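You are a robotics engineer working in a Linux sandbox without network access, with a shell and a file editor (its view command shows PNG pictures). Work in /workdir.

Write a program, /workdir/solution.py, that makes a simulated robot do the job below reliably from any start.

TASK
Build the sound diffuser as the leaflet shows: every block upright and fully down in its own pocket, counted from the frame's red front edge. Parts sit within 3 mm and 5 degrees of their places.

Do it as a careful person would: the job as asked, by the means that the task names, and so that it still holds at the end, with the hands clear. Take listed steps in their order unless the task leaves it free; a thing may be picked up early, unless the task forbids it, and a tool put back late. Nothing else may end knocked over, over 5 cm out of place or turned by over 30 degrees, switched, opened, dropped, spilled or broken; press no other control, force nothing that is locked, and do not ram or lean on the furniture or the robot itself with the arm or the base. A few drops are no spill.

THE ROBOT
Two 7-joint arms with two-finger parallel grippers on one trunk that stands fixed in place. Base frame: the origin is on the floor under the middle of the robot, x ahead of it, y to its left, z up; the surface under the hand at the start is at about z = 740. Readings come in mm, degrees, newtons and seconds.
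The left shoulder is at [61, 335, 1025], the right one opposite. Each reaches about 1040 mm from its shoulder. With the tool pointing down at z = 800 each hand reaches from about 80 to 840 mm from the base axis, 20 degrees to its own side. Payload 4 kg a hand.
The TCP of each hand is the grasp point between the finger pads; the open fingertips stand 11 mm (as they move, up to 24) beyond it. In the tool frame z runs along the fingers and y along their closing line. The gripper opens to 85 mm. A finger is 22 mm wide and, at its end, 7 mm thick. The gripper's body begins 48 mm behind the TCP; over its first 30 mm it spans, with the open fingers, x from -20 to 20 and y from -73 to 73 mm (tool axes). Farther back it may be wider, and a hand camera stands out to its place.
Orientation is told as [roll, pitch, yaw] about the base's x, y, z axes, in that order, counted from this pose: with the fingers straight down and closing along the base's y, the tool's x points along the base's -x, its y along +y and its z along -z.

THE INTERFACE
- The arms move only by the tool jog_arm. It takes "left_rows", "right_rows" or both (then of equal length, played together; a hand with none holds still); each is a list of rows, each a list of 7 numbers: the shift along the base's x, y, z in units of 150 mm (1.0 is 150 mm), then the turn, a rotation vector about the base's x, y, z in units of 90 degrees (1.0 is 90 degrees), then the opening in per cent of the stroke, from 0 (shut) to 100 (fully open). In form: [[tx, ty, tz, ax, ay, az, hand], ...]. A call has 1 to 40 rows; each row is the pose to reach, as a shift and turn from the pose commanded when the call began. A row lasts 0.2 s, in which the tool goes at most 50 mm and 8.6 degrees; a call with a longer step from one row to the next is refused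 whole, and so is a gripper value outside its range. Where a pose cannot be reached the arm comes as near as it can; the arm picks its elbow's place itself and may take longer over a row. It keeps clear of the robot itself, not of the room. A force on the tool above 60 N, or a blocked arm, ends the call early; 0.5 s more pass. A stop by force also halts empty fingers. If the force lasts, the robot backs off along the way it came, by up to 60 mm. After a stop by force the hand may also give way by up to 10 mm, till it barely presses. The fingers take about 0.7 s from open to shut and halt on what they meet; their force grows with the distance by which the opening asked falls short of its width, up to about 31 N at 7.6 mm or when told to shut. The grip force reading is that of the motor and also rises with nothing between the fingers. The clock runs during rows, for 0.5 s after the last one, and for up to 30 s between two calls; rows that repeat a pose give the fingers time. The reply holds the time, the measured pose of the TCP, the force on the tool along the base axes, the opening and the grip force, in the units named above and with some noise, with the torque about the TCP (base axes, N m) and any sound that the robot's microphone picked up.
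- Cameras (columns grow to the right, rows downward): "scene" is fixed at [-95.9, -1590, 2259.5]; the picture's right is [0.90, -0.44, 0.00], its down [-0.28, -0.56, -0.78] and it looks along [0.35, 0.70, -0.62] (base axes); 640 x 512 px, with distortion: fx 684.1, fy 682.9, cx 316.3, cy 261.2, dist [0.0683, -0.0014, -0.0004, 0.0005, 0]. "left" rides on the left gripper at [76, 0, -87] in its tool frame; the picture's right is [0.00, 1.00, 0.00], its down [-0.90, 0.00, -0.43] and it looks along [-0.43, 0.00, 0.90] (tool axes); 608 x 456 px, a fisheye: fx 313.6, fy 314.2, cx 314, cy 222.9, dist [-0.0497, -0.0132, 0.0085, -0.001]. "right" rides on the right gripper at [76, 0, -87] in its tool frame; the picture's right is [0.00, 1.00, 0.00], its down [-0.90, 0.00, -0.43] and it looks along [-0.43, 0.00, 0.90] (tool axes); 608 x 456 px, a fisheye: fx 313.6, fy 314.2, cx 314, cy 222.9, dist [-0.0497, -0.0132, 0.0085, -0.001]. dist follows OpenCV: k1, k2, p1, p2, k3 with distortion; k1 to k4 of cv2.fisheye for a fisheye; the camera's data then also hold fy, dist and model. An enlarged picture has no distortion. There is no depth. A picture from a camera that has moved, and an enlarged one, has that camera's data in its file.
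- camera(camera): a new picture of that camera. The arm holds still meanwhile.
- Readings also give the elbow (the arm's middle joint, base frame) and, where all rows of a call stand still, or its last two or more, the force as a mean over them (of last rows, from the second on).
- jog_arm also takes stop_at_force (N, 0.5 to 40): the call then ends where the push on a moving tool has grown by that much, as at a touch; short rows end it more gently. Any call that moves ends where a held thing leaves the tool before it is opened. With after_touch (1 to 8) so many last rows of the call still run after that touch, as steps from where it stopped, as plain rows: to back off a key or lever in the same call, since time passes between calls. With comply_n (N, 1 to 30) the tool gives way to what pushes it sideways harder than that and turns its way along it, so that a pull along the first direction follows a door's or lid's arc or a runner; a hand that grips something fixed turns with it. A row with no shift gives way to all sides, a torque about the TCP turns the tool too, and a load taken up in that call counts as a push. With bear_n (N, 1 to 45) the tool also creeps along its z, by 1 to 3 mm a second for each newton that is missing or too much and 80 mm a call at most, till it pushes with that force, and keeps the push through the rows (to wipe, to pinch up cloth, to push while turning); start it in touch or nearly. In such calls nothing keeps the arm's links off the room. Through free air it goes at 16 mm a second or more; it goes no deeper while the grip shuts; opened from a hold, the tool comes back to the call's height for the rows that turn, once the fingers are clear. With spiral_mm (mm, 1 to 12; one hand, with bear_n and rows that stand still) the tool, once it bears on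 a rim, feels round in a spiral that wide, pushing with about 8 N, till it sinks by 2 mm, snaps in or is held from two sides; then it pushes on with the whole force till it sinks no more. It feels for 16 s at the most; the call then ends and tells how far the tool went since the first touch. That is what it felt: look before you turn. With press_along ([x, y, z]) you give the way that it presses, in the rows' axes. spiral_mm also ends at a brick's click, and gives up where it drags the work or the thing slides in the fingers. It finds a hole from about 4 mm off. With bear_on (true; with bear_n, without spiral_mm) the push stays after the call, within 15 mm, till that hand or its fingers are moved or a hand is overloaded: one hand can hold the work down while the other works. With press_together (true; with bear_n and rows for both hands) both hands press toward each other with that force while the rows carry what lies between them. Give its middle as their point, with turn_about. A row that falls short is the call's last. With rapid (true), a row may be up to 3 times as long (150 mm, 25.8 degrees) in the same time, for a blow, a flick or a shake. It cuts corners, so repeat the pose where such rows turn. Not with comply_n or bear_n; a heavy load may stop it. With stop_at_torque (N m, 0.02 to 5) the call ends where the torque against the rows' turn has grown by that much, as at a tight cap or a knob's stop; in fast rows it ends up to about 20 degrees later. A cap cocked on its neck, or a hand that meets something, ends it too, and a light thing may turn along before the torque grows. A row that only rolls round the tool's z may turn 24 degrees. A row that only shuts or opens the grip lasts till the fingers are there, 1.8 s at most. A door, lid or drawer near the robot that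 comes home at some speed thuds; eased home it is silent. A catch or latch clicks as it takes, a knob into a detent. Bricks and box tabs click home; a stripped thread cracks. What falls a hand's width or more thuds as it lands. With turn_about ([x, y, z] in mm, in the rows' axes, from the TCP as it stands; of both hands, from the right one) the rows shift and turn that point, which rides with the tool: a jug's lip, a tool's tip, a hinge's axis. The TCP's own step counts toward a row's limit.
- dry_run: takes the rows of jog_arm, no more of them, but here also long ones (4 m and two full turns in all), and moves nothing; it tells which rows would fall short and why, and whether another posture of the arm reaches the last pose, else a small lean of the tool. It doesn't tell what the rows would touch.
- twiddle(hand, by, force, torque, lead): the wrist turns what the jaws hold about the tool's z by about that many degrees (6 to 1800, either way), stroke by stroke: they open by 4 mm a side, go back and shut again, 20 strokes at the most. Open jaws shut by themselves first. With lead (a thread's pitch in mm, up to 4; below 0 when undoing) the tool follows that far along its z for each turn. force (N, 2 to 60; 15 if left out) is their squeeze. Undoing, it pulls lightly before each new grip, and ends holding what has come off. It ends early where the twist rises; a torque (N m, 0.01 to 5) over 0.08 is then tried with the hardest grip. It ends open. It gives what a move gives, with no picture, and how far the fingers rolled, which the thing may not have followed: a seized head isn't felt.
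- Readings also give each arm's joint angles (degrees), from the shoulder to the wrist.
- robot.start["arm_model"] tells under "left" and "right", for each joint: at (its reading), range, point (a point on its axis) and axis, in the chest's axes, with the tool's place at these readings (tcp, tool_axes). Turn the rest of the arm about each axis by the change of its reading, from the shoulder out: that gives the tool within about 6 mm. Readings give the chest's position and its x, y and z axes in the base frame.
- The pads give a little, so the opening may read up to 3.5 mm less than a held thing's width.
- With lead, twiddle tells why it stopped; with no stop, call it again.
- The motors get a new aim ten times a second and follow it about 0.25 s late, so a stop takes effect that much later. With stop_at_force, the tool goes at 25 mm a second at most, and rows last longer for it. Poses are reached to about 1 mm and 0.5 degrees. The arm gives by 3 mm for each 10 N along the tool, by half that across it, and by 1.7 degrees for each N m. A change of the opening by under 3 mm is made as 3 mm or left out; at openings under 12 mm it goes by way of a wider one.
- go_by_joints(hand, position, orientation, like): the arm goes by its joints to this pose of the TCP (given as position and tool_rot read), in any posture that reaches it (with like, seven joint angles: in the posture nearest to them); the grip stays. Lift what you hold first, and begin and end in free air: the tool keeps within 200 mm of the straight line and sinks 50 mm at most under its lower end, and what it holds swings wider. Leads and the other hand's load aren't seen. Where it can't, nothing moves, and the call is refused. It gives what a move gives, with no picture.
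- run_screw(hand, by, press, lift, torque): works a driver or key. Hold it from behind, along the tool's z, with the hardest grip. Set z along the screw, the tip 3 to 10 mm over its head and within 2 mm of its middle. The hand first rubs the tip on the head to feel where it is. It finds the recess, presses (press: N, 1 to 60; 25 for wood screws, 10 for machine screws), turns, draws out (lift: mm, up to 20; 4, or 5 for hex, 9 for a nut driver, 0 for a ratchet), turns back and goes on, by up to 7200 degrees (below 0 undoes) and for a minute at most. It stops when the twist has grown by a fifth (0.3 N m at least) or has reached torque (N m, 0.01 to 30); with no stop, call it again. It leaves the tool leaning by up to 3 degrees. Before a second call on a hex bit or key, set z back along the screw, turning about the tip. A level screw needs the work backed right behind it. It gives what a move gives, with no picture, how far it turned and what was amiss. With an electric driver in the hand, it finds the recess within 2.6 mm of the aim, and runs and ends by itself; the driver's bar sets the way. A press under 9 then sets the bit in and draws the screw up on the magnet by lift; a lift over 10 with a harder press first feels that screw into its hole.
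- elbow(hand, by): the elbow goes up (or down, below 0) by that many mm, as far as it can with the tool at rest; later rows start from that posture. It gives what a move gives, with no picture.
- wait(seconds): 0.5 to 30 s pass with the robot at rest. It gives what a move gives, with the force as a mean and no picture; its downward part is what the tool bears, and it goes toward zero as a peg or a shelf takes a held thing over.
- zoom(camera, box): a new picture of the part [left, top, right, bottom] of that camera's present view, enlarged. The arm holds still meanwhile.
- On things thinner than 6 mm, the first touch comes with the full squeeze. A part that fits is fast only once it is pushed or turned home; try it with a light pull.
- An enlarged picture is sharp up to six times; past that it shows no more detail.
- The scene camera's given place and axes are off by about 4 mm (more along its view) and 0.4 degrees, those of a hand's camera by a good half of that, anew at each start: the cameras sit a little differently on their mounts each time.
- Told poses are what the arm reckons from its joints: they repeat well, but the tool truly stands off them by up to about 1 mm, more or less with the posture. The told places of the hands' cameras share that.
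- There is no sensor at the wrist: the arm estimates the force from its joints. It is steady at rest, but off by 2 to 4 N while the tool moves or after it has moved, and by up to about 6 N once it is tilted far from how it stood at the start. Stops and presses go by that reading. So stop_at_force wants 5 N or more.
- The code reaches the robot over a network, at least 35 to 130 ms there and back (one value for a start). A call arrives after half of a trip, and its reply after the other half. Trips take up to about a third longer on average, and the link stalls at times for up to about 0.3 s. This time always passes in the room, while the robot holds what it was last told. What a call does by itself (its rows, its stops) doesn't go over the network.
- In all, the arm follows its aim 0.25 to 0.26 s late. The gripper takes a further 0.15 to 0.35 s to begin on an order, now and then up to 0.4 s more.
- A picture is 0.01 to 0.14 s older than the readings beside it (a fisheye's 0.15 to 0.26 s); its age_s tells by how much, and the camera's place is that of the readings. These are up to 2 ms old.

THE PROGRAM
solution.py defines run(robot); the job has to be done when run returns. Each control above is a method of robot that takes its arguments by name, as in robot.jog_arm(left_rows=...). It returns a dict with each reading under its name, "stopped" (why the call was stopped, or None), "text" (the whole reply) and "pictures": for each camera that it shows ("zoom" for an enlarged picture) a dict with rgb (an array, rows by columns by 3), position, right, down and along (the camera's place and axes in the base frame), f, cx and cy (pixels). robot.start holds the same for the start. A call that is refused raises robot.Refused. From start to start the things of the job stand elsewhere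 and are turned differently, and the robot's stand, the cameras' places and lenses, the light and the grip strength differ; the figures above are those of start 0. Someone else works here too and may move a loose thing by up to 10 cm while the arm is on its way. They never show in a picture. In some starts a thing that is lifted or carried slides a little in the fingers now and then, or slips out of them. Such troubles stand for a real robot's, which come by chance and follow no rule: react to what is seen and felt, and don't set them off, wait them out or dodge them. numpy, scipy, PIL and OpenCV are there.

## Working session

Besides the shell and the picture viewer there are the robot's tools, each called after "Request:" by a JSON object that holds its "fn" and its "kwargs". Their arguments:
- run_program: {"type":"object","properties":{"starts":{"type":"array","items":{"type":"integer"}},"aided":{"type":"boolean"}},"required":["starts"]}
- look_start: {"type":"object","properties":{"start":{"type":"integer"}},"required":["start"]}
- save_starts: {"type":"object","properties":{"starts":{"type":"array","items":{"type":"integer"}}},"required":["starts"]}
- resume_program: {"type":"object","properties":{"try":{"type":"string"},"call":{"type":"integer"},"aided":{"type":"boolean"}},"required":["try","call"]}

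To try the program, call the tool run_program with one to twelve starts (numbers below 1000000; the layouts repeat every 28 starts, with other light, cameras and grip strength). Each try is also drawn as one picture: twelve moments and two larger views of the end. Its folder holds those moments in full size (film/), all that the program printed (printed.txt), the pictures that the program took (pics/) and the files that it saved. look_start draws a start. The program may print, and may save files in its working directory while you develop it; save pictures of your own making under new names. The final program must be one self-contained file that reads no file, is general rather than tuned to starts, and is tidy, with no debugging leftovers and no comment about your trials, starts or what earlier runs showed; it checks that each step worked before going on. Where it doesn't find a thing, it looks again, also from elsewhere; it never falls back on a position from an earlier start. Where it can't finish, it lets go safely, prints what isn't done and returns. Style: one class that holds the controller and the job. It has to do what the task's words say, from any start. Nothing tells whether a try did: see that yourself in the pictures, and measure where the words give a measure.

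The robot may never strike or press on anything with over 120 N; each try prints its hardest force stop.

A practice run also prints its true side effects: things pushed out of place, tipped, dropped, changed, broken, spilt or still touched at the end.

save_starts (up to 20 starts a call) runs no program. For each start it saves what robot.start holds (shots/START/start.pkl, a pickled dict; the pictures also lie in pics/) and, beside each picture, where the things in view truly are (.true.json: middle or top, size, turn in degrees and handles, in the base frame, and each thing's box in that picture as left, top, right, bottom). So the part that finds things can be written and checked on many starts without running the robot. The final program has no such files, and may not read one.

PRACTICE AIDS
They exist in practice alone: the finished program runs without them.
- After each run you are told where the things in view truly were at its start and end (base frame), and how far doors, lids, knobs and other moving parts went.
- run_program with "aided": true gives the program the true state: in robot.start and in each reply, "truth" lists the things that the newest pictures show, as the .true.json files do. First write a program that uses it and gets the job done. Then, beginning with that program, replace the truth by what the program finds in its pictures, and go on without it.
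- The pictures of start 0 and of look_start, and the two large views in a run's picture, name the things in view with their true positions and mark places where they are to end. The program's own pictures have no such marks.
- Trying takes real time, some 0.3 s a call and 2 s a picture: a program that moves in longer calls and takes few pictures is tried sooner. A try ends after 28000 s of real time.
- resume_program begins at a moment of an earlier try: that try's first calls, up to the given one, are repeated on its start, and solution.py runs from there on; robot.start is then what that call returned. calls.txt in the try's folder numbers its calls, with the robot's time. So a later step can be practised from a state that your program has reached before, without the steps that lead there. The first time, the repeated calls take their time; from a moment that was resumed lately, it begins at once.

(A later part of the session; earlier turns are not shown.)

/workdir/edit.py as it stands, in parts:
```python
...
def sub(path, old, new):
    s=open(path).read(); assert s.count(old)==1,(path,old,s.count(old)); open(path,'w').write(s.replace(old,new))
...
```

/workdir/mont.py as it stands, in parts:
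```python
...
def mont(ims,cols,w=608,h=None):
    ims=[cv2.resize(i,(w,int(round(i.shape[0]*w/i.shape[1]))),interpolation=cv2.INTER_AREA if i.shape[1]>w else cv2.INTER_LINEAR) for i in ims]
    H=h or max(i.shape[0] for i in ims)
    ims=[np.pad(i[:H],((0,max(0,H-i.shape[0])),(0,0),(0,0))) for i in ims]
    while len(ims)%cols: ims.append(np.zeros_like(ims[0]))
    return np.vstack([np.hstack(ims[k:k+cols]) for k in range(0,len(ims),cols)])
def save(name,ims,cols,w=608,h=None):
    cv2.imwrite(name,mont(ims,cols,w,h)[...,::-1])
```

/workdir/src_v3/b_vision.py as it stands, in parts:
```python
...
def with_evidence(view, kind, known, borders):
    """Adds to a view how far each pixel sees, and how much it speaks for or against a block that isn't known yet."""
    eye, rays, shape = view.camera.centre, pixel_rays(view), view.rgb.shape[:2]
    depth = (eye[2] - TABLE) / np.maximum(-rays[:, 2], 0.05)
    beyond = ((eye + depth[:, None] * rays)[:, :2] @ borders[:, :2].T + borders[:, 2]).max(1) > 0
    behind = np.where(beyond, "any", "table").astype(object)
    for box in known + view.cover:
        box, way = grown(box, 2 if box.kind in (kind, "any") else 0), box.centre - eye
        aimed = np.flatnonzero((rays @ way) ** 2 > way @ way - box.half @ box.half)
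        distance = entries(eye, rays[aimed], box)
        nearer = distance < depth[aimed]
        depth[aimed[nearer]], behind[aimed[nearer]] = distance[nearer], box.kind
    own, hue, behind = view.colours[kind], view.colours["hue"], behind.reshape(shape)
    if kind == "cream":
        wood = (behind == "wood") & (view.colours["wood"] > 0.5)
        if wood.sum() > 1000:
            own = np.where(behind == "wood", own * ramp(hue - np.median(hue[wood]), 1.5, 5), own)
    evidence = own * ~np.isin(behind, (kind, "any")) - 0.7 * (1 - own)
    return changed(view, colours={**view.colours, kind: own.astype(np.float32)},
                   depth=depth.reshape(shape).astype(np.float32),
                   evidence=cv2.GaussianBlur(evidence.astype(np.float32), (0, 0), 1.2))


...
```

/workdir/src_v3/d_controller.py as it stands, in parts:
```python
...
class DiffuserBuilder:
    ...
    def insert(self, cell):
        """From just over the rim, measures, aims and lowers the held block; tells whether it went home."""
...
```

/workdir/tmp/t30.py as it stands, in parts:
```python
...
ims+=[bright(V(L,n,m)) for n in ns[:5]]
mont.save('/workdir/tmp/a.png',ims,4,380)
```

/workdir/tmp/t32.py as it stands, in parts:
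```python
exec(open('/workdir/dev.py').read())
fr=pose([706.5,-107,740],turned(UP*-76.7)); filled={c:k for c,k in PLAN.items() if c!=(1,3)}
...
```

View /workdir/runs/012_start5/film.png

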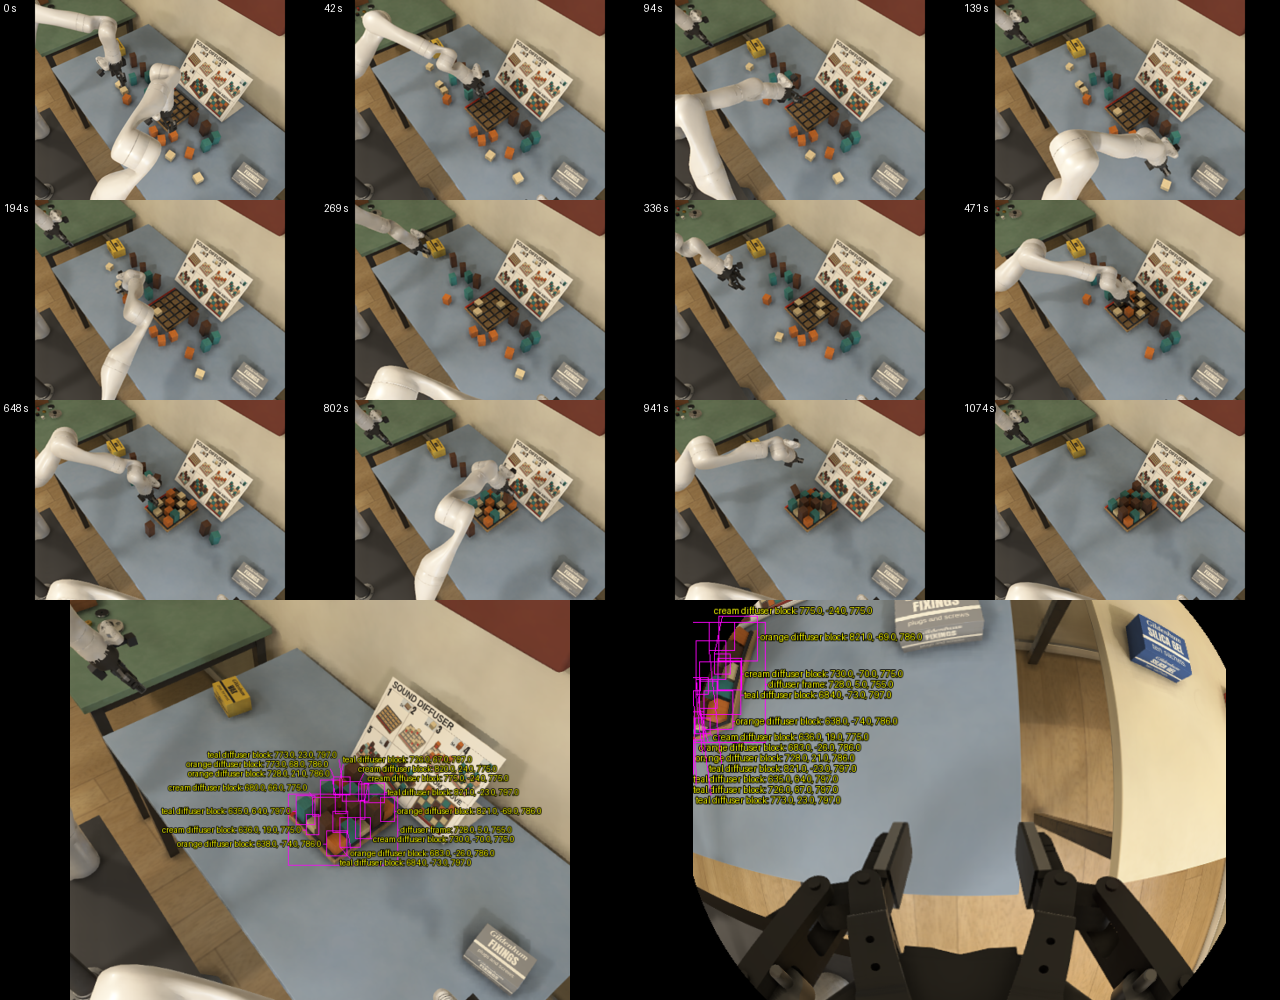

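```bash
cd /workdir && cat dev.py | head -90; cat build.py; cat edit.py
```

```text
import sys,pickle,traceback,time,os,glob
sys.path.insert(0,'/workdir')
import build,mont
exec(build.source(True))
np.set_printoptions(suppress=True,precision=2,linewidth=200)
def dbg(*a): print(*[round(float(x),2) if isinstance(x,(float,np.floating)) else x for x in a])
def load(run,upto=10**9):
    f=open(glob.glob(f'/workdir/runs/{run}*/log.pkl')[0],'rb'); L=[]
    while len(L)<=upto:
        try: L.append(pickle.load(f))
        except EOFError: break
    return L
def dec(r):
    r=dict(r)
    if r.get('pictures'): r['pictures']={k:{**p,'rgb':cv2.imdecode(p['rgb'],1)} for k,p in r['pictures'].items()}
    return r
def reading(L,n):
    while 'left_position' not in L[n][2]: n-=1
    return L[n][2]
def tool_at(L,n,h):
    r=reading(L,n); return pose(r[h+'_position'],Rotation.from_euler('xyz',r[h+'_tool_rot'],degrees=True).as_matrix()@TOOL_AT_ZERO)
def V(L,n,mounts=None):
    name,kw,r=L[n]; h=kw['camera']; r=dec(r); st=dec(L[0][2])
    tool=tool_at(L,n,h)
    v=make_view(r['pictures']['zoom' if name=='zoom' else h],white_balance(st['pictures'][h]),[carried(b,tool) for b in finger_boxes(reading(L,n)[h+'_opening'])])
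    v.hand=h; v.tool=tool; v.truth=r.get('truth')
    if mounts: v.camera=carried(mounts[h],v.told)
    return v
PAL={'cream':(255,255,150),'orange':(255,120,0),'teal':(0,220,200),'brown':(150,0,200),'red':(255,0,0),'table':(40,60,140)}
def paint(v):
    o=sum(v.colours[k][...,None]*np.array(c) for k,c in PAL.items())+np.maximum(v.colours['wood']-v.colours['cream'],0)[...,None]*np.array([90,130,30])
    return np.clip(o,0,255).astype(np.uint8)
def bright(v,g=0.7): return np.ascontiguousarray((np.clip(v.rgb/255,0,1)**g*255).astype(np.uint8))
def draw(im,v,parts,blockers=(),reach=1.5,s=1):
    t=trace(v,parts,reach,list(blockers))
    for row,p in zip(t,project(v,t[:,:3])):
        ok=row[8]*(abs(row[6])<2*row[7])
        cv2.circle(im,(int(round(p[0]*s)),int(round(p[1]*s))),2,(0,255,0) if ok>.5 else (255,255,0) if row[8]>.5 else (255,0,255),-1)
    return im
def true_block(t):
    k=t['name'].split()[0]; return block_at(k,t['centre'],turned(UP*t['yaw']))
class Diverged(BaseException): pass
class Replay:
    class Refused(Exception): pass
    def __init__(s,L,n=0): s.L=L; s.n=n; s.start=dec(L[0][2])
    def __getattr__(s,name):
        def call(**kw):
            s.n+=1
            if s.n>=len(s.L) or s.L[s.n][0]!=name: raise Diverged(s.n,name)
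            r=s.L[s.n][2]
            if 'refused' in r: raise s.Refused(r['refused'])
            if name in('camera','zoom'): print(f'[{s.n}]',end='')
            return dec(r)
        return call
import re
def mounts_of(run):
    t=open(glob.glob(f'/workdir/runs/{run}*/debug.txt')[0]).read(); m={}
    for h,a,b in re.findall(r'mount (\w+) \[([^\]]*)\] \[([^\]]*)\]',t): m[h]=pose(np.array(a.split(),float),turned(np.array(b.split(),float)))
    return m
PLAN={(c,3-r):{'o':'orange','b':'brown','c':'cream','t':'teal'}[k] for r,row in enumerate(['obcto','tcbob','ctobc','botct']) for c,k in enumerate(row)}
def wire(im,v,b,col=(0,255,0),s=1):
    C=corners(b)
    for i in range(8):
        for k in (1,2,4):
            if i&k==0:
                p=project(v,C[i]+np.linspace(0,1,5)[:,None]*(C[i|k]-C[i]))
                cv2.polylines(im,[np.int32((p+.5)*s*16)],False,col,1,cv2.LINE_AA,4)
    return im
def builder(run,frame,filled=None,leaflet=None):
    L=load(run,0); b=DiffuserBuilder(Replay(L)); b.frame=frame; b.plan=PLAN; b.filled=dict(filled or {})
    if leaflet is not None:
        n=unit(np.array([-.85,-.03,.52])); r=unit(np.cross(UP,n)); b.leaflet=[carried(slab(*LEAFLET),pose(ORIGIN.centre,np.column_stack([r,np.cross(n,r),n])))]; b.leaflet[0].centre=np.array(leaflet,float)
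    b.spots=sorted(table_grid(SPARE_AREA,50).reshape(-1,3),key=lambda s:np.linalg.norm(s-HANDY)); return b
def show(way): t=way.tool; return f"cost {way.cost:.1f} op {way.opening} pitch {np.degrees(np.arcsin(t.axes[2,0])):.0f} roll {np.degrees(np.arcsin(t.axes[2,1])):.0f} head {bearing(t.axes[:,0]):.0f} at {t.centre} stand {can_stand_up(way.grip)}"
import sys,re
parts=['a_geometry','b_vision','c_planning','d_controller']
def source(dev):
    s=''.join(open(f'/workdir/src/{p}.py').read() for p in parts)
    if not dev: s=''.join(l for l in s.splitlines(True) if not l.rstrip().endswith('# DBG'))
    return s
if __name__=='__main__':
    dev=len(sys.argv)>1
    s=source(dev)
    if dev:
        s+=open('/workdir/src/z_dev.py').read()
        for f in sys.argv[2:]: s+='\n'+open(f).read()
    open('/workdir/solution.py','w').write(s); compile(s,'solution.py','exec'); print(len(s.splitlines()),'lines')
import re
A,B,C,D=[f'/workdir/src/{n}.py' for n in ('a_geometry','b_vision','c_planning','d_controller')]
def sub(path, old, new):
    s=open(path).read(); assert s.count(old)==1,(path,old,s.count(old)); open(path,'w').write(s.replace(old,new))
def fn(path, name, new):
    s=open(path).read(); ind='    ' if path==D else ''
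    m=re.search(rf'^{ind}def {name}\(.*?(?=^{ind}def |^{ind}@|^{ind}# ----|^[a-z#@]|\Z)', s, re.S|re.M); assert m,name
    tail=re.search(r'\n*\Z',m.group(0)).group(0)
    open(path,'w').write(s[:m.start()]+(new.strip('\n')+tail if new else '')+s[m.end():])
```

```bash
cd /workdir && cat > tmp/e40.py <<'EOF'
import sys; sys.path.insert(0,'/workdir')
from edit import *
sub(B,"borders[:, 2]).max(1) > 0\n","borders[:, 2]).max(1) > -15\n")
EOF
python3 tmp/e40.py
cat > check.py <<'EOF'
# python3 check.py 013 : montage of the last close views of each try of a run, with the fitted frame's seats drawn on
import sys
exec(open('/workdir/dev.py').read())
from PIL import Image
run=sys.argv[1]; tiles=[]
dirs=sorted(glob.glob(f'/workdir/runs/{run}*'),key=lambda d:int(d.split('start')[1].split('_')[0]))
for d in dirs:
    fs=sorted(glob.glob(d+'/pics/*zoom*.png'))
    name=os.path.basename(d)
    for f in fs[-3:-1] if len(sys.argv)>2 else fs[-2:-1]:
        im=np.array(Image.open(f).convert('RGB')); im=np.ascontiguousarray((np.clip(im/255*1.15,0,1)**0.7*255).astype(np.uint8))
        cv2.putText(im,name,(8,24),0,0.8,(255,255,0),2); tiles.append(im)
mont.save('/workdir/tmp/a.png',tiles,min(len(tiles),3 if len(tiles)<10 else 4),430 if len(tiles)<10 else 380)
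EOF
ls runs/012_start5/pics | tail -8; python3 check.py 012
```

```text
729_zoom.json
729_zoom.png
732_zoom.json
732_zoom.png
734_zoom.json
734_zoom.png
736_zoom.json
736_zoom.png
```

View /workdir/tmp/a.png

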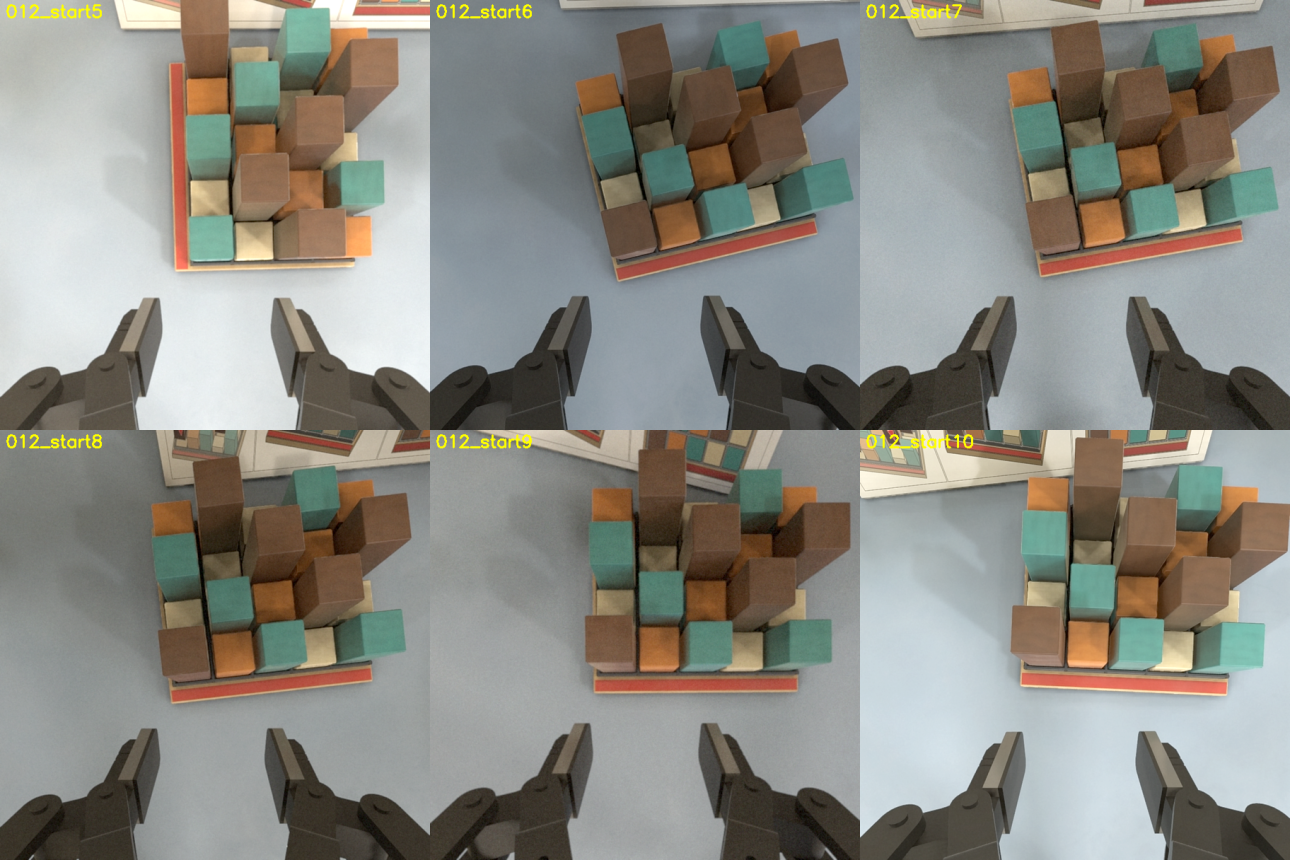

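```bash
cd /workdir && python3 build.py dev
```

```text
1646 lines
```

Request:
{"fn": "run_program", "kwargs": {"starts": [1,4,11,12,13,28,30,31,33,34,37,57], "aided": true}}

```text
start 1: the program ran to its end; ended at 879 s after 587 calls; force stops 0; side effects: none; picture: runs/013_start1/film.png
truly, at the start (base frame, mm): diffuser frame middle [725.0, -142.0, 755.0], turned 167.0 degrees; cream diffuser block middle [566.0, 114.0, 757.0], turned -127.0 degrees; cream diffuser block middle [515.0, -582.0, 757.0], turned 78.0 degrees; cream diffuser block middle [488.0, 235.0, 757.0], turned -167.0 degrees; cream diffuser block middle [618.0, -429.0, 757.0], turned -84.0 degrees; orange diffuser block middle [533.0, -430.0, 768.0], turned -70.0 degrees; orange diffuser block middle [489.0, -248.0, 768.0], turned -119.0 degrees; cream diffuser block middle [457.0, 53.0, 757.0], turned -114.0 degrees; orange diffuser block middle [506.0, -11.0, 768.0], turned -86.0 degrees; orange diffuser block middle [608.0, -326.0, 768.0], turned -94.0 degrees; teal diffuser block middle [717.0, 109.0, 779.0], turned -91.0 degrees; teal diffuser block middle [657.0, 36.0, 779.0], turned -95.0 degrees; orange diffuser block middle [691.0, -353.0, 768.0], turned -75.0 degrees; teal diffuser block middle [673.0, 179.0, 779.0], turned -96.0 degrees; teal diffuser block middle [733.0, -564.0, 779.0], turned -93.0 degrees; teal diffuser block middle [748.0, -455.0, 779.0], turned -128.0 degrees
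truly, at the end (base frame, mm): diffuser frame middle [725.0, -142.0, 755.0], turned 167.0 degrees; cream diffuser block middle [817.0, -147.0, 775.0], turned 167.0 degrees; cream diffuser block middle [638.0, -107.0, 775.0], turned 77.0 degrees; cream diffuser block middle [763.0, -182.0, 775.0], turned 167.0 degrees; cream diffuser block middle [708.0, -216.0, 775.0], turned -103.0 degrees; orange diffuser block middle [673.0, -162.0, 786.0], turned -103.0 degrees; orange diffuser block middle [618.0, -197.0, 786.0], turned -103.0 degrees; cream diffuser block middle [693.0, -71.0, 775.0], turned -102.0 degrees; orange diffuser block middle [728.0, -127.0, 786.0], turned -103.0 degrees; orange diffuser block middle [783.0, -92.0, 786.0], turned -103.0 degrees; teal diffuser block middle [649.0, -62.0, 797.0], turned -102.0 degrees; teal diffuser block middle [773.0, -137.0, 797.0], turned -103.0 degrees; orange diffuser block middle [797.0, -236.0, 786.0], turned -103.0 degrees; teal diffuser block middle [737.0, -82.0, 797.0], turned 77.0 degrees; teal diffuser block middle [807.0, -192.0, 797.0], turned -102.0 degrees; teal diffuser block middle [663.0, -206.0, 797.0], turned -103.0 degrees
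All blocks are seated.
clock 878.7 real 755

start 4: the program ran to its end; ended at 843 s after 559 calls; force stops 0; side effects: none; picture: runs/013_start4/film.png
truly, at the start (base frame, mm): diffuser frame middle [647.0, 47.0, 755.0], turned -97.0 degrees; cream diffuser block middle [540.0, 291.0, 757.0], turned -97.0 degrees; cream diffuser block middle [576.0, -378.0, 757.0], turned -90.0 degrees; cream diffuser block middle [618.0, 477.0, 757.0], turned -146.0 degrees; cream diffuser block middle [460.0, -142.0, 757.0], turned -61.0 degrees; orange diffuser block middle [496.0, -283.0, 768.0], turned -69.0 degrees; orange diffuser block middle [530.0, -133.0, 768.0], turned -62.0 degrees; cream diffuser block middle [454.0, 328.0, 757.0], turned -77.0 degrees; orange diffuser block middle [506.0, 231.0, 768.0], turned -85.0 degrees; orange diffuser block middle [665.0, -148.0, 768.0], turned -86.0 degrees; teal diffuser block middle [663.0, 311.0, 779.0], turned -104.0 degrees; teal diffuser block middle [625.0, 222.0, 779.0], turned -76.0 degrees; orange diffuser block middle [609.0, -217.0, 768.0], turned -88.0 degrees; teal diffuser block middle [624.0, 399.0, 779.0], turned -86.0 degrees; teal diffuser block middle [677.0, -371.0, 779.0], turned -113.0 degrees; teal diffuser block middle [621.0, -299.0, 779.0], turned -67.0 degrees
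truly, at the end (base frame, mm): diffuser frame middle [647.0, 47.0, 755.0], turned -97.0 degrees; cream diffuser block middle [682.0, 89.0, 775.0], turned -7.0 degrees; cream diffuser block middle [641.0, 141.0, 775.0], turned -7.0 degrees; cream diffuser block middle [722.0, 39.0, 775.0], turned -97.0 degrees; cream diffuser block middle [620.0, -42.0, 775.0], turned -97.0 degrees; orange diffuser block middle [732.0, 130.0, 786.0], turned -6.0 degrees; orange diffuser block middle [591.0, 100.0, 786.0], turned -7.0 degrees; cream diffuser block middle [580.0, 9.0, 775.0], turned -96.0 degrees; orange diffuser block middle [631.0, 50.0, 786.0], turned -97.0 degrees; orange diffuser block middle [711.0, -53.0, 786.0], turned -96.0 degrees; teal diffuser block middle [636.0, 94.0, 797.0], turned -97.0 degrees; teal diffuser block middle [687.0, 135.0, 797.0], turned -97.0 degrees; orange diffuser block middle [671.0, -2.0, 786.0], turned -97.0 degrees; teal diffuser block middle [716.0, -7.0, 797.0], turned 173.0 degrees; teal diffuser block middle [575.0, -37.0, 797.0], turned -97.0 degrees; teal diffuser block middle [585.0, 54.0, 797.0], turned -97.0 degrees
All blocks are seated.
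clock 842.9 real 743

start 11: the program ran to its end; ended at 870 s after 576 calls; force stops 0; side effects: none; picture: runs/013_start11/film.png
truly, at the start (base frame, mm): diffuser frame middle [643.0, -9.0, 755.0], turned -94.0 degrees; cream diffuser block middle [532.0, 181.0, 757.0], turned -78.0 degrees; cream diffuser block middle [471.0, -347.0, 757.0], turned -105.0 degrees; cream diffuser block middle [510.0, 432.0, 757.0], turned -94.0 degrees; cream diffuser block middle [546.0, -249.0, 757.0], turned -70.0 degrees; orange diffuser block middle [429.0, -266.0, 768.0], turned -65.0 degrees; orange diffuser block middle [482.0, -176.0, 768.0], turned -125.0 degrees; cream diffuser block middle [545.0, 309.0, 757.0], turned -75.0 degrees; orange diffuser block middle [462.0, 77.0, 768.0], turned -118.0 degrees; orange diffuser block middle [655.0, -195.0, 768.0], turned -81.0 degrees; teal diffuser block middle [635.0, 249.0, 779.0], turned -86.0 degrees; teal diffuser block middle [649.0, 176.0, 779.0], turned -105.0 degrees; orange diffuser block middle [585.0, -320.0, 768.0], turned -1.0 degrees; teal diffuser block middle [478.0, 278.0, 779.0], turned -115.0 degrees; teal diffuser block middle [747.0, -370.0, 779.0], turned -111.0 degrees; teal diffuser block middle [679.0, -303.0, 779.0], turned -83.0 degrees
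truly, at the end (base frame, mm): diffuser frame middle [643.0, -9.0, 755.0], turned -94.0 degrees; cream diffuser block middle [676.0, 35.0, 775.0], turned -94.0 degrees; cream diffuser block middle [621.0, -99.0, 775.0], turned -94.0 degrees; cream diffuser block middle [633.0, 83.0, 775.0], turned -94.0 degrees; cream diffuser block middle [719.0, -15.0, 775.0], turned -94.0 degrees; orange diffuser block middle [725.0, 77.0, 786.0], turned -4.0 degrees; orange diffuser block middle [584.0, 41.0, 786.0], turned -94.0 degrees; cream diffuser block middle [577.0, -51.0, 775.0], turned -94.0 degrees; orange diffuser block middle [627.0, -8.0, 786.0], turned -94.0 degrees; orange diffuser block middle [712.0, -106.0, 786.0], turned -94.0 degrees; teal diffuser block middle [581.0, -5.0, 797.0], turned -94.0 degrees; teal diffuser block middle [630.0, 38.0, 797.0], turned -94.0 degrees; orange diffuser block middle [670.0, -57.0, 786.0], turned -4.0 degrees; teal diffuser block middle [679.0, 80.0, 797.0], turned -94.0 degrees; teal diffuser block middle [715.0, -60.0, 797.0], turned -4.0 degrees; teal diffuser block middle [574.0, -97.0, 797.0], turned -94.0 degrees
All blocks are seated.
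clock 869.9 real 762

start 12: the program ran to its end; ended at 101 s after 56 calls; force stops 0; side effects: none; picture: runs/013_start12/film.png
truly, at the start (base frame, mm): diffuser frame middle [687.0, -167.0, 755.0], turned -91.0 degrees; cream diffuser block middle [601.0, 45.0, 757.0], turned 5.0 degrees; cream diffuser block middle [704.0, -611.0, 757.0], turned -81.0 degrees; cream diffuser block middle [468.0, 117.0, 757.0], turned -68.0 degrees; cream diffuser block middle [580.0, -435.0, 757.0], turned -121.0 degrees; orange diffuser block middle [487.0, -489.0, 768.0], turned -62.0 degrees; orange diffuser block middle [536.0, -255.0, 768.0], turned -117.0 degrees; cream diffuser block middle [569.0, 169.0, 757.0], turned -138.0 degrees; orange diffuser block middle [499.0, -30.0, 768.0], turned -77.0 degrees; orange diffuser block middle [643.0, -328.0, 768.0], turned 86.0 degrees; teal diffuser block middle [667.0, 119.0, 779.0], turned -99.0 degrees; teal diffuser block middle [662.0, -5.0, 779.0], turned -95.0 degrees; orange diffuser block middle [711.0, -437.0, 768.0], turned -86.0 degrees; teal diffuser block middle [657.0, 185.0, 779.0], turned -98.0 degrees; teal diffuser block middle [792.0, -520.0, 779.0], turned -116.0 degrees; teal diffuser block middle [708.0, -513.0, 779.0], turned 120.0 degrees
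truly, at the end (base frame, mm): diffuser frame middle [687.0, -167.0, 755.0], turned -91.0 degrees; cream diffuser block middle [601.0, 45.0, 757.0], turned 5.0 degrees; cream diffuser block middle [704.0, -611.0, 757.0], turned -81.0 degrees; cream diffuser block middle [468.0, 117.0, 757.0], turned -68.0 degrees; cream diffuser block middle [580.0, -435.0, 757.0], turned -121.0 degrees; orange diffuser block middle [487.0, -489.0, 768.0], turned -62.0 degrees; orange diffuser block middle [536.0, -255.0, 768.0], turned -117.0 degrees; cream diffuser block middle [569.0, 169.0, 757.0], turned -138.0 degrees; orange diffuser block middle [499.0, -30.0, 768.0], turned -77.0 degrees; orange diffuser block middle [643.0, -328.0, 768.0], turned 86.0 degrees; teal diffuser block middle [667.0, 119.0, 779.0], turned -99.0 degrees; teal diffuser block middle [662.0, -5.0, 779.0], turned -95.0 degrees; orange diffuser block middle [711.0, -437.0, 768.0], turned -86.0 degrees; teal diffuser block middle [657.0, 185.0, 779.0], turned -98.0 degrees; teal diffuser block middle [792.0, -520.0, 779.0], turned -116.0 degrees; teal diffuser block middle [708.0, -513.0, 779.0], turned 120.0 degrees
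Stopped: the leaflet's plan could not be read.
Not done: no block is seated in column 1, row 1; column 1, row 2; column 1, row 3; column 1, row 4; column 2, row 1; column 2, row 2; column 2, row 3; column 2, row 4; column 3, row 1; column 3, row 2; column 3, row 3; column 3, row 4; column 4, row 1; column 4, row 2; column 4, row 3; column 4, row 4; column 5, row 1; column 5, row 2; column 5, row 3; column 5, row 4.
clock 100.5 real 76

start 13: the program ran to its end; ended at 831 s after 570 calls; force stops 0; side effects: none; picture: runs/013_start13/film.png
truly, at the start (base frame, mm): diffuser frame middle [587.0, -65.0, 755.0], turned -84.0 degrees; cream diffuser block middle [418.0, 192.0, 757.0], turned -119.0 degrees; cream diffuser block middle [406.0, -368.0, 757.0], turned -87.0 degrees; cream diffuser block middle [412.0, 370.0, 757.0], turned 112.0 degrees; cream diffuser block middle [483.0, -325.0, 757.0], turned -86.0 degrees; orange diffuser block middle [367.0, -265.0, 768.0], turned -77.0 degrees; orange diffuser block middle [421.0, -155.0, 768.0], turned -87.0 degrees; cream diffuser block middle [480.0, 309.0, 757.0], turned 6.0 degrees; orange diffuser block middle [480.0, 135.0, 768.0], turned -91.0 degrees; orange diffuser block middle [559.0, -251.0, 768.0], turned -94.0 degrees; teal diffuser block middle [425.0, 71.0, 779.0], turned 110.0 degrees; teal diffuser block middle [565.0, 136.0, 779.0], turned -95.0 degrees; orange diffuser block middle [569.0, -313.0, 768.0], turned -85.0 degrees; teal diffuser block middle [636.0, 279.0, 779.0], turned -86.0 degrees; teal diffuser block middle [573.0, -456.0, 779.0], turned -114.0 degrees; teal diffuser block middle [619.0, -377.0, 779.0], turned -71.0 degrees
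truly, at the end (base frame, mm): diffuser frame middle [587.0, -65.0, 755.0], turned -84.0 degrees; cream diffuser block middle [530.0, -117.0, 775.0], turned -174.0 degrees; cream diffuser block middle [663.0, -57.0, 775.0], turned 6.0 degrees; cream diffuser block middle [562.0, 25.0, 775.0], turned -174.0 degrees; cream diffuser block middle [581.0, -159.0, 775.0], turned -84.0 degrees; orange diffuser block middle [653.0, 35.0, 786.0], turned 6.0 degrees; orange diffuser block middle [421.0, -155.0, 768.0], turned -87.0 degrees; cream diffuser block middle [612.0, -17.0, 775.0], turned 6.0 degrees; orange diffuser block middle [480.0, 142.0, 768.0], turned -99.0 degrees; orange diffuser block middle [559.0, -251.0, 768.0], turned -94.0 degrees; teal diffuser block middle [425.0, 71.0, 779.0], turned 110.0 degrees; teal diffuser block middle [565.0, 136.0, 779.0], turned -95.0 degrees; orange diffuser block middle [569.0, -313.0, 768.0], turned -85.0 degrees; teal diffuser block middle [636.0, 279.0, 779.0], turned -86.0 degrees; teal diffuser block middle [573.0, -456.0, 779.0], turned -114.0 degrees; teal diffuser block middle [619.0, -377.0, 779.0], turned -71.0 degrees
^^^^^^^^^^^^^^^^^^^^^^^^^
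  File "solution.py", line 991, in <genexpr>
    if not all(self.play(part) for part in parts):
               ~~~~~~~~~^^^^^^
  File "solution.py", line 984, in play
    return self.note(self.robot.jog_arm(**self.rows(path), **options), path[-1])
                     ~~~~~~~~~~~~~~~~~~^^^^^^^^^^^^^^^^^^^^^^^^^^^^^^
  File "solution.py", line 1637, in call
    if r.get("clock", 0) > LIMIT or _COUNT["search"] > SEARCHES: raise SystemError("dev limit")
                                                                 ^^^^^^^^^^^^^^^^^^^^^^^^^^^^^^
SystemError: dev limit

clock 823.8 real 737

start 28: the program ran to its end; ended at 886 s after 440 calls; force stops 0; side effects: none; picture: runs/013_start28/film.png
truly, at the start (base frame, mm): diffuser frame middle [693.0, -50.0, 755.0], turned -88.0 degrees; cream diffuser block middle [602.0, 181.0, 757.0], turned -90.0 degrees; cream diffuser block middle [583.0, -377.0, 757.0], turned -77.0 degrees; cream diffuser block middle [488.0, 368.0, 757.0], turned -2.0 degrees; cream diffuser block middle [583.0, -291.0, 757.0], turned -66.0 degrees; orange diffuser block middle [510.0, -312.0, 768.0], turned -93.0 degrees; orange diffuser block middle [534.0, -199.0, 768.0], turned -73.0 degrees; cream diffuser block middle [601.0, 297.0, 757.0], turned -60.0 degrees; orange diffuser block middle [495.0, 85.0, 768.0], turned -98.0 degrees; orange diffuser block middle [681.0, -215.0, 768.0], turned 86.0 degrees; teal diffuser block middle [699.0, 212.0, 779.0], turned -95.0 degrees; teal diffuser block middle [667.0, 152.0, 779.0], turned -86.0 degrees; orange diffuser block middle [707.0, -332.0, 768.0], turned -107.0 degrees; teal diffuser block middle [707.0, 325.0, 779.0], turned -72.0 degrees; teal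 diffuser block middle [782.0, -411.0, 779.0], turned -63.0 degrees; teal diffuser block middle [679.0, -414.0, 779.0], turned -59.0 degrees
truly, at the end (base frame, mm): diffuser frame middle [693.0, -50.0, 755.0], turned -88.0 degrees; cream diffuser block middle [633.0, -98.0, 775.0], turned -88.0 degrees; cream diffuser block middle [680.0, -143.0, 775.0], turned -88.0 degrees; cream diffuser block middle [673.0, 41.0, 775.0], turned 2.0 degrees; cream diffuser block middle [583.0, -291.0, 757.0], turned -66.0 degrees; orange diffuser block middle [510.0, -312.0, 768.0], turned -93.0 degrees; orange diffuser block middle [534.0, -199.0, 768.0], turned -73.0 degrees; cream diffuser block middle [721.0, -3.0, 775.0], turned -88.0 degrees; orange diffuser block middle [495.0, 85.0, 768.0], turned -98.0 degrees; orange diffuser block middle [681.0, -215.0, 768.0], turned 86.0 degrees; teal diffuser block middle [699.0, 212.0, 779.0], turned -95.0 degrees; teal diffuser block middle [667.0, 152.0, 779.0], turned -86.0 degrees; orange diffuser block middle [707.0, -332.0, 768.0], turned -107.0 degrees; teal diffuser block middle [707.0, 325.0, 779.0], turned -72.0 degrees; teal diffuser block middle [782.0, -411.0, 779.0], turned -63.0 degrees; teal diffuser block middle [679.0, -414.0, 779.0], turned -59.0 degrees
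^^^^^^^^^^^^^^^^^^^^^^^^^
  File "solution.py", line 991, in <genexpr>
    if not all(self.play(part) for part in parts):
               ~~~~~~~~~^^^^^^
  File "solution.py", line 984, in play
    return self.note(self.robot.jog_arm(**self.rows(path), **options), path[-1])
                     ~~~~~~~~~~~~~~~~~~^^^^^^^^^^^^^^^^^^^^^^^^^^^^^^
  File "solution.py", line 1637, in call
    if r.get("clock", 0) > LIMIT or _COUNT["search"] > SEARCHES: raise SystemError("dev limit")
                                                                 ^^^^^^^^^^^^^^^^^^^^^^^^^^^^^^
SystemError: dev limit

clock 879.2 real 839

start 30: the program ran to its end; ended at 731 s after 507 calls; force stops 0; side effects: none; picture: runs/013_start30/film.png
truly, at the start (base frame, mm): diffuser frame middle [537.0, 33.0, 755.0], turned -94.0 degrees; cream diffuser block middle [415.0, 209.0, 757.0], turned -76.0 degrees; cream diffuser block middle [432.0, -389.0, 757.0], turned 135.0 degrees; cream diffuser block middle [585.0, 479.0, 757.0], turned -105.0 degrees; cream diffuser block middle [498.0, -251.0, 757.0], turned -83.0 degrees; orange diffuser block middle [403.0, -230.0, 768.0], turned -124.0 degrees; orange diffuser block middle [498.0, -155.0, 768.0], turned -94.0 degrees; cream diffuser block middle [500.0, 338.0, 757.0], turned -104.0 degrees; orange diffuser block middle [480.0, 204.0, 768.0], turned -4.0 degrees; orange diffuser block middle [589.0, -150.0, 768.0], turned -79.0 degrees; teal diffuser block middle [627.0, 330.0, 779.0], turned 175.0 degrees; teal diffuser block middle [594.0, 224.0, 779.0], turned -92.0 degrees; orange diffuser block middle [568.0, -231.0, 768.0], turned -103.0 degrees; teal diffuser block middle [608.0, 396.0, 779.0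], turned -92.0 degrees; teal diffuser block middle [693.0, -367.0, 779.0], turned -88.0 degrees; teal diffuser block middle [596.0, -293.0, 779.0], turned -88.0 degrees
truly, at the end (base frame, mm): diffuser frame middle [537.0, 33.0, 755.0], turned -94.0 degrees; cream diffuser block middle [613.0, 28.0, 775.0], turned -94.0 degrees; cream diffuser block middle [471.0, -9.0, 775.0], turned 176.0 degrees; cream diffuser block middle [526.0, 126.0, 775.0], turned -94.0 degrees; cream diffuser block middle [515.0, -57.0, 775.0], turned -94.0 degrees; orange diffuser block middle [618.0, 120.0, 786.0], turned -93.0 degrees; orange diffuser block middle [478.0, 83.0, 786.0], turned -4.0 degrees; cream diffuser block middle [570.0, 77.0, 775.0], turned -94.0 degrees; orange diffuser block middle [520.0, 34.0, 786.0], turned -4.0 degrees; orange diffuser block middle [607.0, -63.0, 786.0], turned -94.0 degrees; teal diffuser block middle [523.0, 80.0, 797.0], turned 176.0 degrees; teal diffuser block middle [474.0, 37.0, 797.0], turned -94.0 degrees; orange diffuser block middle [563.0, -15.0, 786.0], turned -94.0 degrees; teal diffuser block middle [572.0, 123.0, 797.0], turned -93.0 degrees; teal diffuser block middle [469.0, -55.0, 797.0], turned -94.0 degrees; teal diffuser block middle [609.0, -18.0, 797.0], turned -93.0 degrees
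All blocks are seated.
clock 730.8 real 645

start 31: the program ran to its end; ended at 770 s after 511 calls; force stops 0; side effects: none; picture: runs/013_start31/film.png
truly, at the start (base frame, mm): diffuser frame middle [499.0, -156.0, 755.0], turned 3.0 degrees; cream diffuser block middle [386.0, 1.0, 757.0], turned -128.0 degrees; cream diffuser block middle [518.0, -526.0, 757.0], turned -85.0 degrees; cream diffuser block middle [381.0, 218.0, 757.0], turned -100.0 degrees; cream diffuser block middle [539.0, -407.0, 757.0], turned -78.0 degrees; orange diffuser block middle [362.0, -411.0, 768.0], turned -132.0 degrees; orange diffuser block middle [488.0, -339.0, 768.0], turned -84.0 degrees; cream diffuser block middle [519.0, 124.0, 757.0], turned 79.0 degrees; orange diffuser block middle [459.0, 2.0, 768.0], turned -79.0 degrees; orange diffuser block middle [613.0, -338.0, 768.0], turned -4.0 degrees; teal diffuser block middle [675.0, 124.0, 779.0], turned -105.0 degrees; teal diffuser block middle [560.0, 54.0, 779.0], turned -55.0 degrees; orange diffuser block middle [547.0, -330.0, 768.0], turned -90.0 degrees; teal diffuser block middle [591.0, 201.0, 779.0], turned -71.0 degrees; teal diffuser block middle [590.0, -572.0, 779.0], turned -110.0 degrees; teal diffuser block middle [620.0, -476.0, 779.0], turned -108.0 degrees
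truly, at the end (base frame, mm): diffuser frame middle [499.0, -156.0, 755.0], turned 3.0 degrees; cream diffuser block middle [496.0, -81.0, 775.0], turned -178.0 degrees; cream diffuser block middle [591.0, -168.0, 775.0], turned -88.0 degrees; cream diffuser block middle [548.0, -217.0, 775.0], turned -178.0 degrees; cream diffuser block middle [451.0, -128.0, 775.0], turned 2.0 degrees; orange diffuser block middle [403.0, -84.0, 786.0], turned -177.0 degrees; orange diffuser block middle [544.0, -125.0, 786.0], turned -88.0 degrees; cream diffuser block middle [408.0, -176.0, 775.0], turned 3.0 degrees; orange diffuser block middle [456.0, -220.0, 786.0], turned -87.0 degrees; orange diffuser block middle [588.0, -76.0, 786.0], turned 3.0 degrees; teal diffuser block middle [405.0, -130.0, 797.0], turned -177.0 degrees; teal diffuser block middle [502.0, -219.0, 797.0], turned -87.0 degrees; orange diffuser block middle [500.0, -172.0, 786.0], turned -88.0 degrees; teal diffuser block middle [454.0, -174.0, 797.0], turned -177.0 degrees; teal diffuser block middle [593.0, -214.0, 797.0], turned -87.0 degrees; teal diffuser block middle [541.0, -78.0, 797.0], turned -88.0 degrees
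All blocks are seated.
clock 770.1 real 676

start 33: the program ran to its end; ended at 982 s after 634 calls; force stops 0; side effects: none; picture: runs/013_start33/film.png
truly, at the start (base frame, mm): diffuser frame middle [728.0, 5.0, 755.0], turned -179.0 degrees; cream diffuser block middle [578.0, 288.0, 757.0], turned 86.0 degrees; cream diffuser block middle [559.0, -401.0, 757.0], turned -100.0 degrees; cream diffuser block middle [617.0, 524.0, 757.0], turned -69.0 degrees; cream diffuser block middle [527.0, -228.0, 757.0], turned -75.0 degrees; orange diffuser block middle [611.0, -281.0, 768.0], turned -59.0 degrees; orange diffuser block middle [540.0, -66.0, 768.0], turned -104.0 degrees; cream diffuser block middle [582.0, 349.0, 757.0], turned -79.0 degrees; orange diffuser block middle [551.0, 212.0, 768.0], turned -64.0 degrees; orange diffuser block middle [610.0, -152.0, 768.0], turned -103.0 degrees; teal diffuser block middle [758.0, 271.0, 779.0], turned -96.0 degrees; teal diffuser block middle [676.0, 160.0, 779.0], turned -89.0 degrees; orange diffuser block middle [543.0, -135.0, 768.0], turned -120.0 degrees; teal diffuser block middle [667.0, 318.0, 779.0], turned -105.0 degrees; teal diffuser block middle [773.0, -302.0, 779.0], turned -112.0 degrees; teal diffuser block middle [704.0, -304.0, 779.0], turned -15.0 degrees
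truly, at the end (base frame, mm): diffuser frame middle [728.0, 5.0, 755.0], turned -179.0 degrees; cream diffuser block middle [774.0, -23.0, 775.0], turned 2.0 degrees; cream diffuser block middle [730.0, -70.0, 775.0], turned -89.0 degrees; cream diffuser block middle [819.0, 23.0, 775.0], turned -88.0 degrees; cream diffuser block middle [635.0, 19.0, 775.0], turned -89.0 degrees; orange diffuser block middle [637.0, -73.0, 786.0], turned -89.0 degrees; orange diffuser block middle [772.0, 69.0, 786.0], turned -88.0 degrees; cream diffuser block middle [680.0, 66.0, 775.0], turned -89.0 degrees; orange diffuser block middle [822.0, -69.0, 786.0], turned -88.0 degrees; orange diffuser block middle [728.0, 21.0, 786.0], turned -89.0 degrees; teal diffuser block middle [821.0, -22.0, 797.0], turned -89.0 degrees; teal diffuser block middle [634.0, 65.0, 797.0], turned -88.0 degrees; orange diffuser block middle [682.0, -26.0, 786.0], turned -179.0 degrees; teal diffuser block middle [726.0, 67.0, 797.0], turned -89.0 degrees; teal diffuser block middle [773.0, 22.0, 797.0], turned -179.0 degrees; teal diffuser block middle [684.0, -72.0, 797.0], turned 1.0 degrees
All blocks are seated.
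clock 981.9 real 828

start 34: the program ran to its end; ended at 766 s after 505 calls; force stops 0; side effects: none; picture: runs/013_start34/film.png
truly, at the start (base frame, mm): diffuser frame middle [699.0, -107.0, 755.0], turned -77.0 degrees; cream diffuser block middle [551.0, 135.0, 757.0], turned -111.0 degrees; cream diffuser block middle [532.0, -537.0, 757.0], turned -88.0 degrees; cream diffuser block middle [503.0, 237.0, 757.0], turned -147.0 degrees; cream diffuser block middle [569.0, -332.0, 757.0], turned -100.0 degrees; orange diffuser block middle [478.0, -430.0, 768.0], turned -114.0 degrees; orange diffuser block middle [506.0, -230.0, 768.0], turned -91.0 degrees; cream diffuser block middle [584.0, 285.0, 757.0], turned -108.0 degrees; orange diffuser block middle [498.0, -36.0, 768.0], turned -105.0 degrees; orange diffuser block middle [688.0, -294.0, 768.0], turned -86.0 degrees; teal diffuser block middle [752.0, 186.0, 779.0], turned -74.0 degrees; teal diffuser block middle [659.0, 107.0, 779.0], turned -93.0 degrees; orange diffuser block middle [663.0, -406.0, 768.0], turned -169.0 degrees; teal diffuser block middle [684.0, 212.0, 779.0], turned -98.0 degrees; teal diffuser block middle [665.0, -501.0, 779.0], turned -118.0 degrees; teal diffuser block middle [751.0, -465.0, 779.0], turned -58.0 degrees
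truly, at the end (base frame, mm): diffuser frame middle [699.0, -107.0, 755.0], turned -77.0 degrees; cream diffuser block middle [718.0, -56.0, 775.0], turned -166.0 degrees; cream diffuser block middle [705.0, -200.0, 775.0], turned -76.0 degrees; cream diffuser block middle [773.0, -89.0, 775.0], turned -167.0 degrees; cream diffuser block middle [650.0, -166.0, 775.0], turned -77.0 degrees; orange diffuser block middle [629.0, -76.0, 786.0], turned -77.0 degrees; orange diffuser block middle [683.0, -110.0, 786.0], turned -77.0 degrees; cream diffuser block middle [663.0, -20.0, 775.0], turned -77.0 degrees; orange diffuser block middle [739.0, -145.0, 786.0], turned -167.0 degrees; orange diffuser block middle [752.0, 0.0, 786.0], turned -77.0 degrees; teal diffuser block middle [708.0, -10.0, 797.0], turned -77.0 degrees; teal diffuser block middle [783.0, -134.0, 797.0], turned -77.0 degrees; orange diffuser block middle [794.0, -179.0, 786.0], turned -166.0 degrees; teal diffuser block middle [639.0, -122.0, 797.0], turned -167.0 degrees; teal diffuser block middle [674.0, -66.0, 797.0], turned -77.0 degrees; teal diffuser block middle [660.0, -211.0, 797.0], turned -77.0 degrees
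All blocks are seated.
clock 765.5 real 655

start 37: the program ran to its end; ended at 749 s after 510 calls; force stops 0; side effects: none; picture: runs/013_start37/film.png
truly, at the start (base frame, mm): diffuser frame middle [648.0, 43.0, 755.0], turned -89.0 degrees; cream diffuser block middle [504.0, 313.0, 757.0], turned -89.0 degrees; cream diffuser block middle [511.0, -360.0, 757.0], turned -93.0 degrees; cream diffuser block middle [599.0, 497.0, 757.0], turned 64.0 degrees; cream diffuser block middle [590.0, -231.0, 757.0], turned -77.0 degrees; orange diffuser block middle [521.0, -246.0, 768.0], turned 34.0 degrees; orange diffuser block middle [591.0, -127.0, 768.0], turned -101.0 degrees; cream diffuser block middle [552.0, 402.0, 757.0], turned -81.0 degrees; orange diffuser block middle [524.0, 231.0, 768.0], turned -96.0 degrees; orange diffuser block middle [691.0, -140.0, 768.0], turned -59.0 degrees; teal diffuser block middle [675.0, 319.0, 779.0], turned -92.0 degrees; teal diffuser block middle [656.0, 230.0, 779.0], turned -89.0 degrees; orange diffuser block middle [710.0, -244.0, 768.0], turned -101.0 degrees; teal diffuser block middle [680.0, 392.0, 779.0], turned -67.0 degrees; teal diffuser block middle [765.0, -389.0, 779.0], turned -56.0 degrees; teal diffuser block middle [693.0, -326.0, 779.0], turned -79.0 degrees
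truly, at the end (base frame, mm): diffuser frame middle [648.0, 43.0, 755.0], turned -89.0 degrees; cream diffuser block middle [630.0, 134.0, 775.0], turned -89.0 degrees; cream diffuser block middle [586.0, -3.0, 775.0], turned -89.0 degrees; cream diffuser block middle [676.0, 90.0, 775.0], turned 91.0 degrees; cream diffuser block middle [633.0, -50.0, 775.0], turned -89.0 degrees; orange diffuser block middle [722.0, 136.0, 786.0], turned 91.0 degrees; orange diffuser block middle [631.0, 43.0, 786.0], turned -89.0 degrees; cream diffuser block middle [723.0, 44.0, 775.0], turned -89.0 degrees; orange diffuser block middle [585.0, 88.0, 786.0], turned -89.0 degrees; orange diffuser block middle [725.0, -49.0, 786.0], turned -89.0 degrees; teal diffuser block middle [631.0, 88.0, 797.0], turned -89.0 degrees; teal diffuser block middle [676.0, 136.0, 797.0], turned -89.0 degrees; orange diffuser block middle [678.0, -3.0, 786.0], turned -90.0 degrees; teal diffuser block middle [585.0, 43.0, 797.0], turned -89.0 degrees; teal diffuser block middle [724.0, -2.0, 797.0], turned -89.0 degrees; teal diffuser block middle [587.0, -50.0, 797.0], turned -89.0 degrees
All blocks are seated.
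clock 748.5 real 659

start 57: the program ran to its end; ended at 876 s after 566 calls; force stops 0; side effects: none; picture: runs/013_start57/film.png
truly, at the start (base frame, mm): diffuser frame middle [725.0, -142.0, 755.0], turned 167.0 degrees; cream diffuser block middle [566.0, 114.0, 757.0], turned -127.0 degrees; cream diffuser block middle [515.0, -582.0, 757.0], turned 78.0 degrees; cream diffuser block middle [488.0, 235.0, 757.0], turned -167.0 degrees; cream diffuser block middle [618.0, -429.0, 757.0], turned -84.0 degrees; orange diffuser block middle [533.0, -430.0, 768.0], turned -70.0 degrees; orange diffuser block middle [489.0, -248.0, 768.0], turned -119.0 degrees; cream diffuser block middle [457.0, 53.0, 757.0], turned -114.0 degrees; orange diffuser block middle [506.0, -11.0, 768.0], turned -86.0 degrees; orange diffuser block middle [608.0, -326.0, 768.0], turned -94.0 degrees; teal diffuser block middle [717.0, 109.0, 779.0], turned -91.0 degrees; teal diffuser block middle [657.0, 36.0, 779.0], turned -95.0 degrees; orange diffuser block middle [691.0, -353.0, 768.0], turned -75.0 degrees; teal diffuser block middle [673.0, 179.0, 779.0], turned -96.0 degrees; teal diffuser block middle [733.0, -564.0, 779.0], turned -93.0 degrees; teal diffuser block middle [748.0, -455.0, 779.0], turned -128.0 degrees
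truly, at the end (base frame, mm): diffuser frame middle [725.0, -142.0, 755.0], turned 167.0 degrees; cream diffuser block middle [818.0, -147.0, 775.0], turned 168.0 degrees; cream diffuser block middle [708.0, -216.0, 775.0], turned 78.0 degrees; cream diffuser block middle [693.0, -72.0, 775.0], turned 167.0 degrees; cream diffuser block middle [763.0, -181.0, 775.0], turned -102.0 degrees; orange diffuser block middle [618.0, -196.0, 786.0], turned -102.0 degrees; orange diffuser block middle [728.0, -126.0, 786.0], turned -102.0 degrees; cream diffuser block middle [638.0, -107.0, 775.0], turned -103.0 degrees; orange diffuser block middle [673.0, -162.0, 786.0], turned -102.0 degrees; orange diffuser block middle [783.0, -91.0, 786.0], turned -102.0 degrees; teal diffuser block middle [649.0, -61.0, 797.0], turned -103.0 degrees; teal diffuser block middle [772.0, -137.0, 797.0], turned -102.0 degrees; orange diffuser block middle [798.0, -236.0, 786.0], turned -102.0 degrees; teal diffuser block middle [738.0, -82.0, 797.0], turned -103.0 degrees; teal diffuser block middle [807.0, -192.0, 797.0], turned -103.0 degrees; teal diffuser block middle [663.0, -206.0, 797.0], turned -102.0 degrees
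All blocks are seated.
clock 875.9 real 745
```

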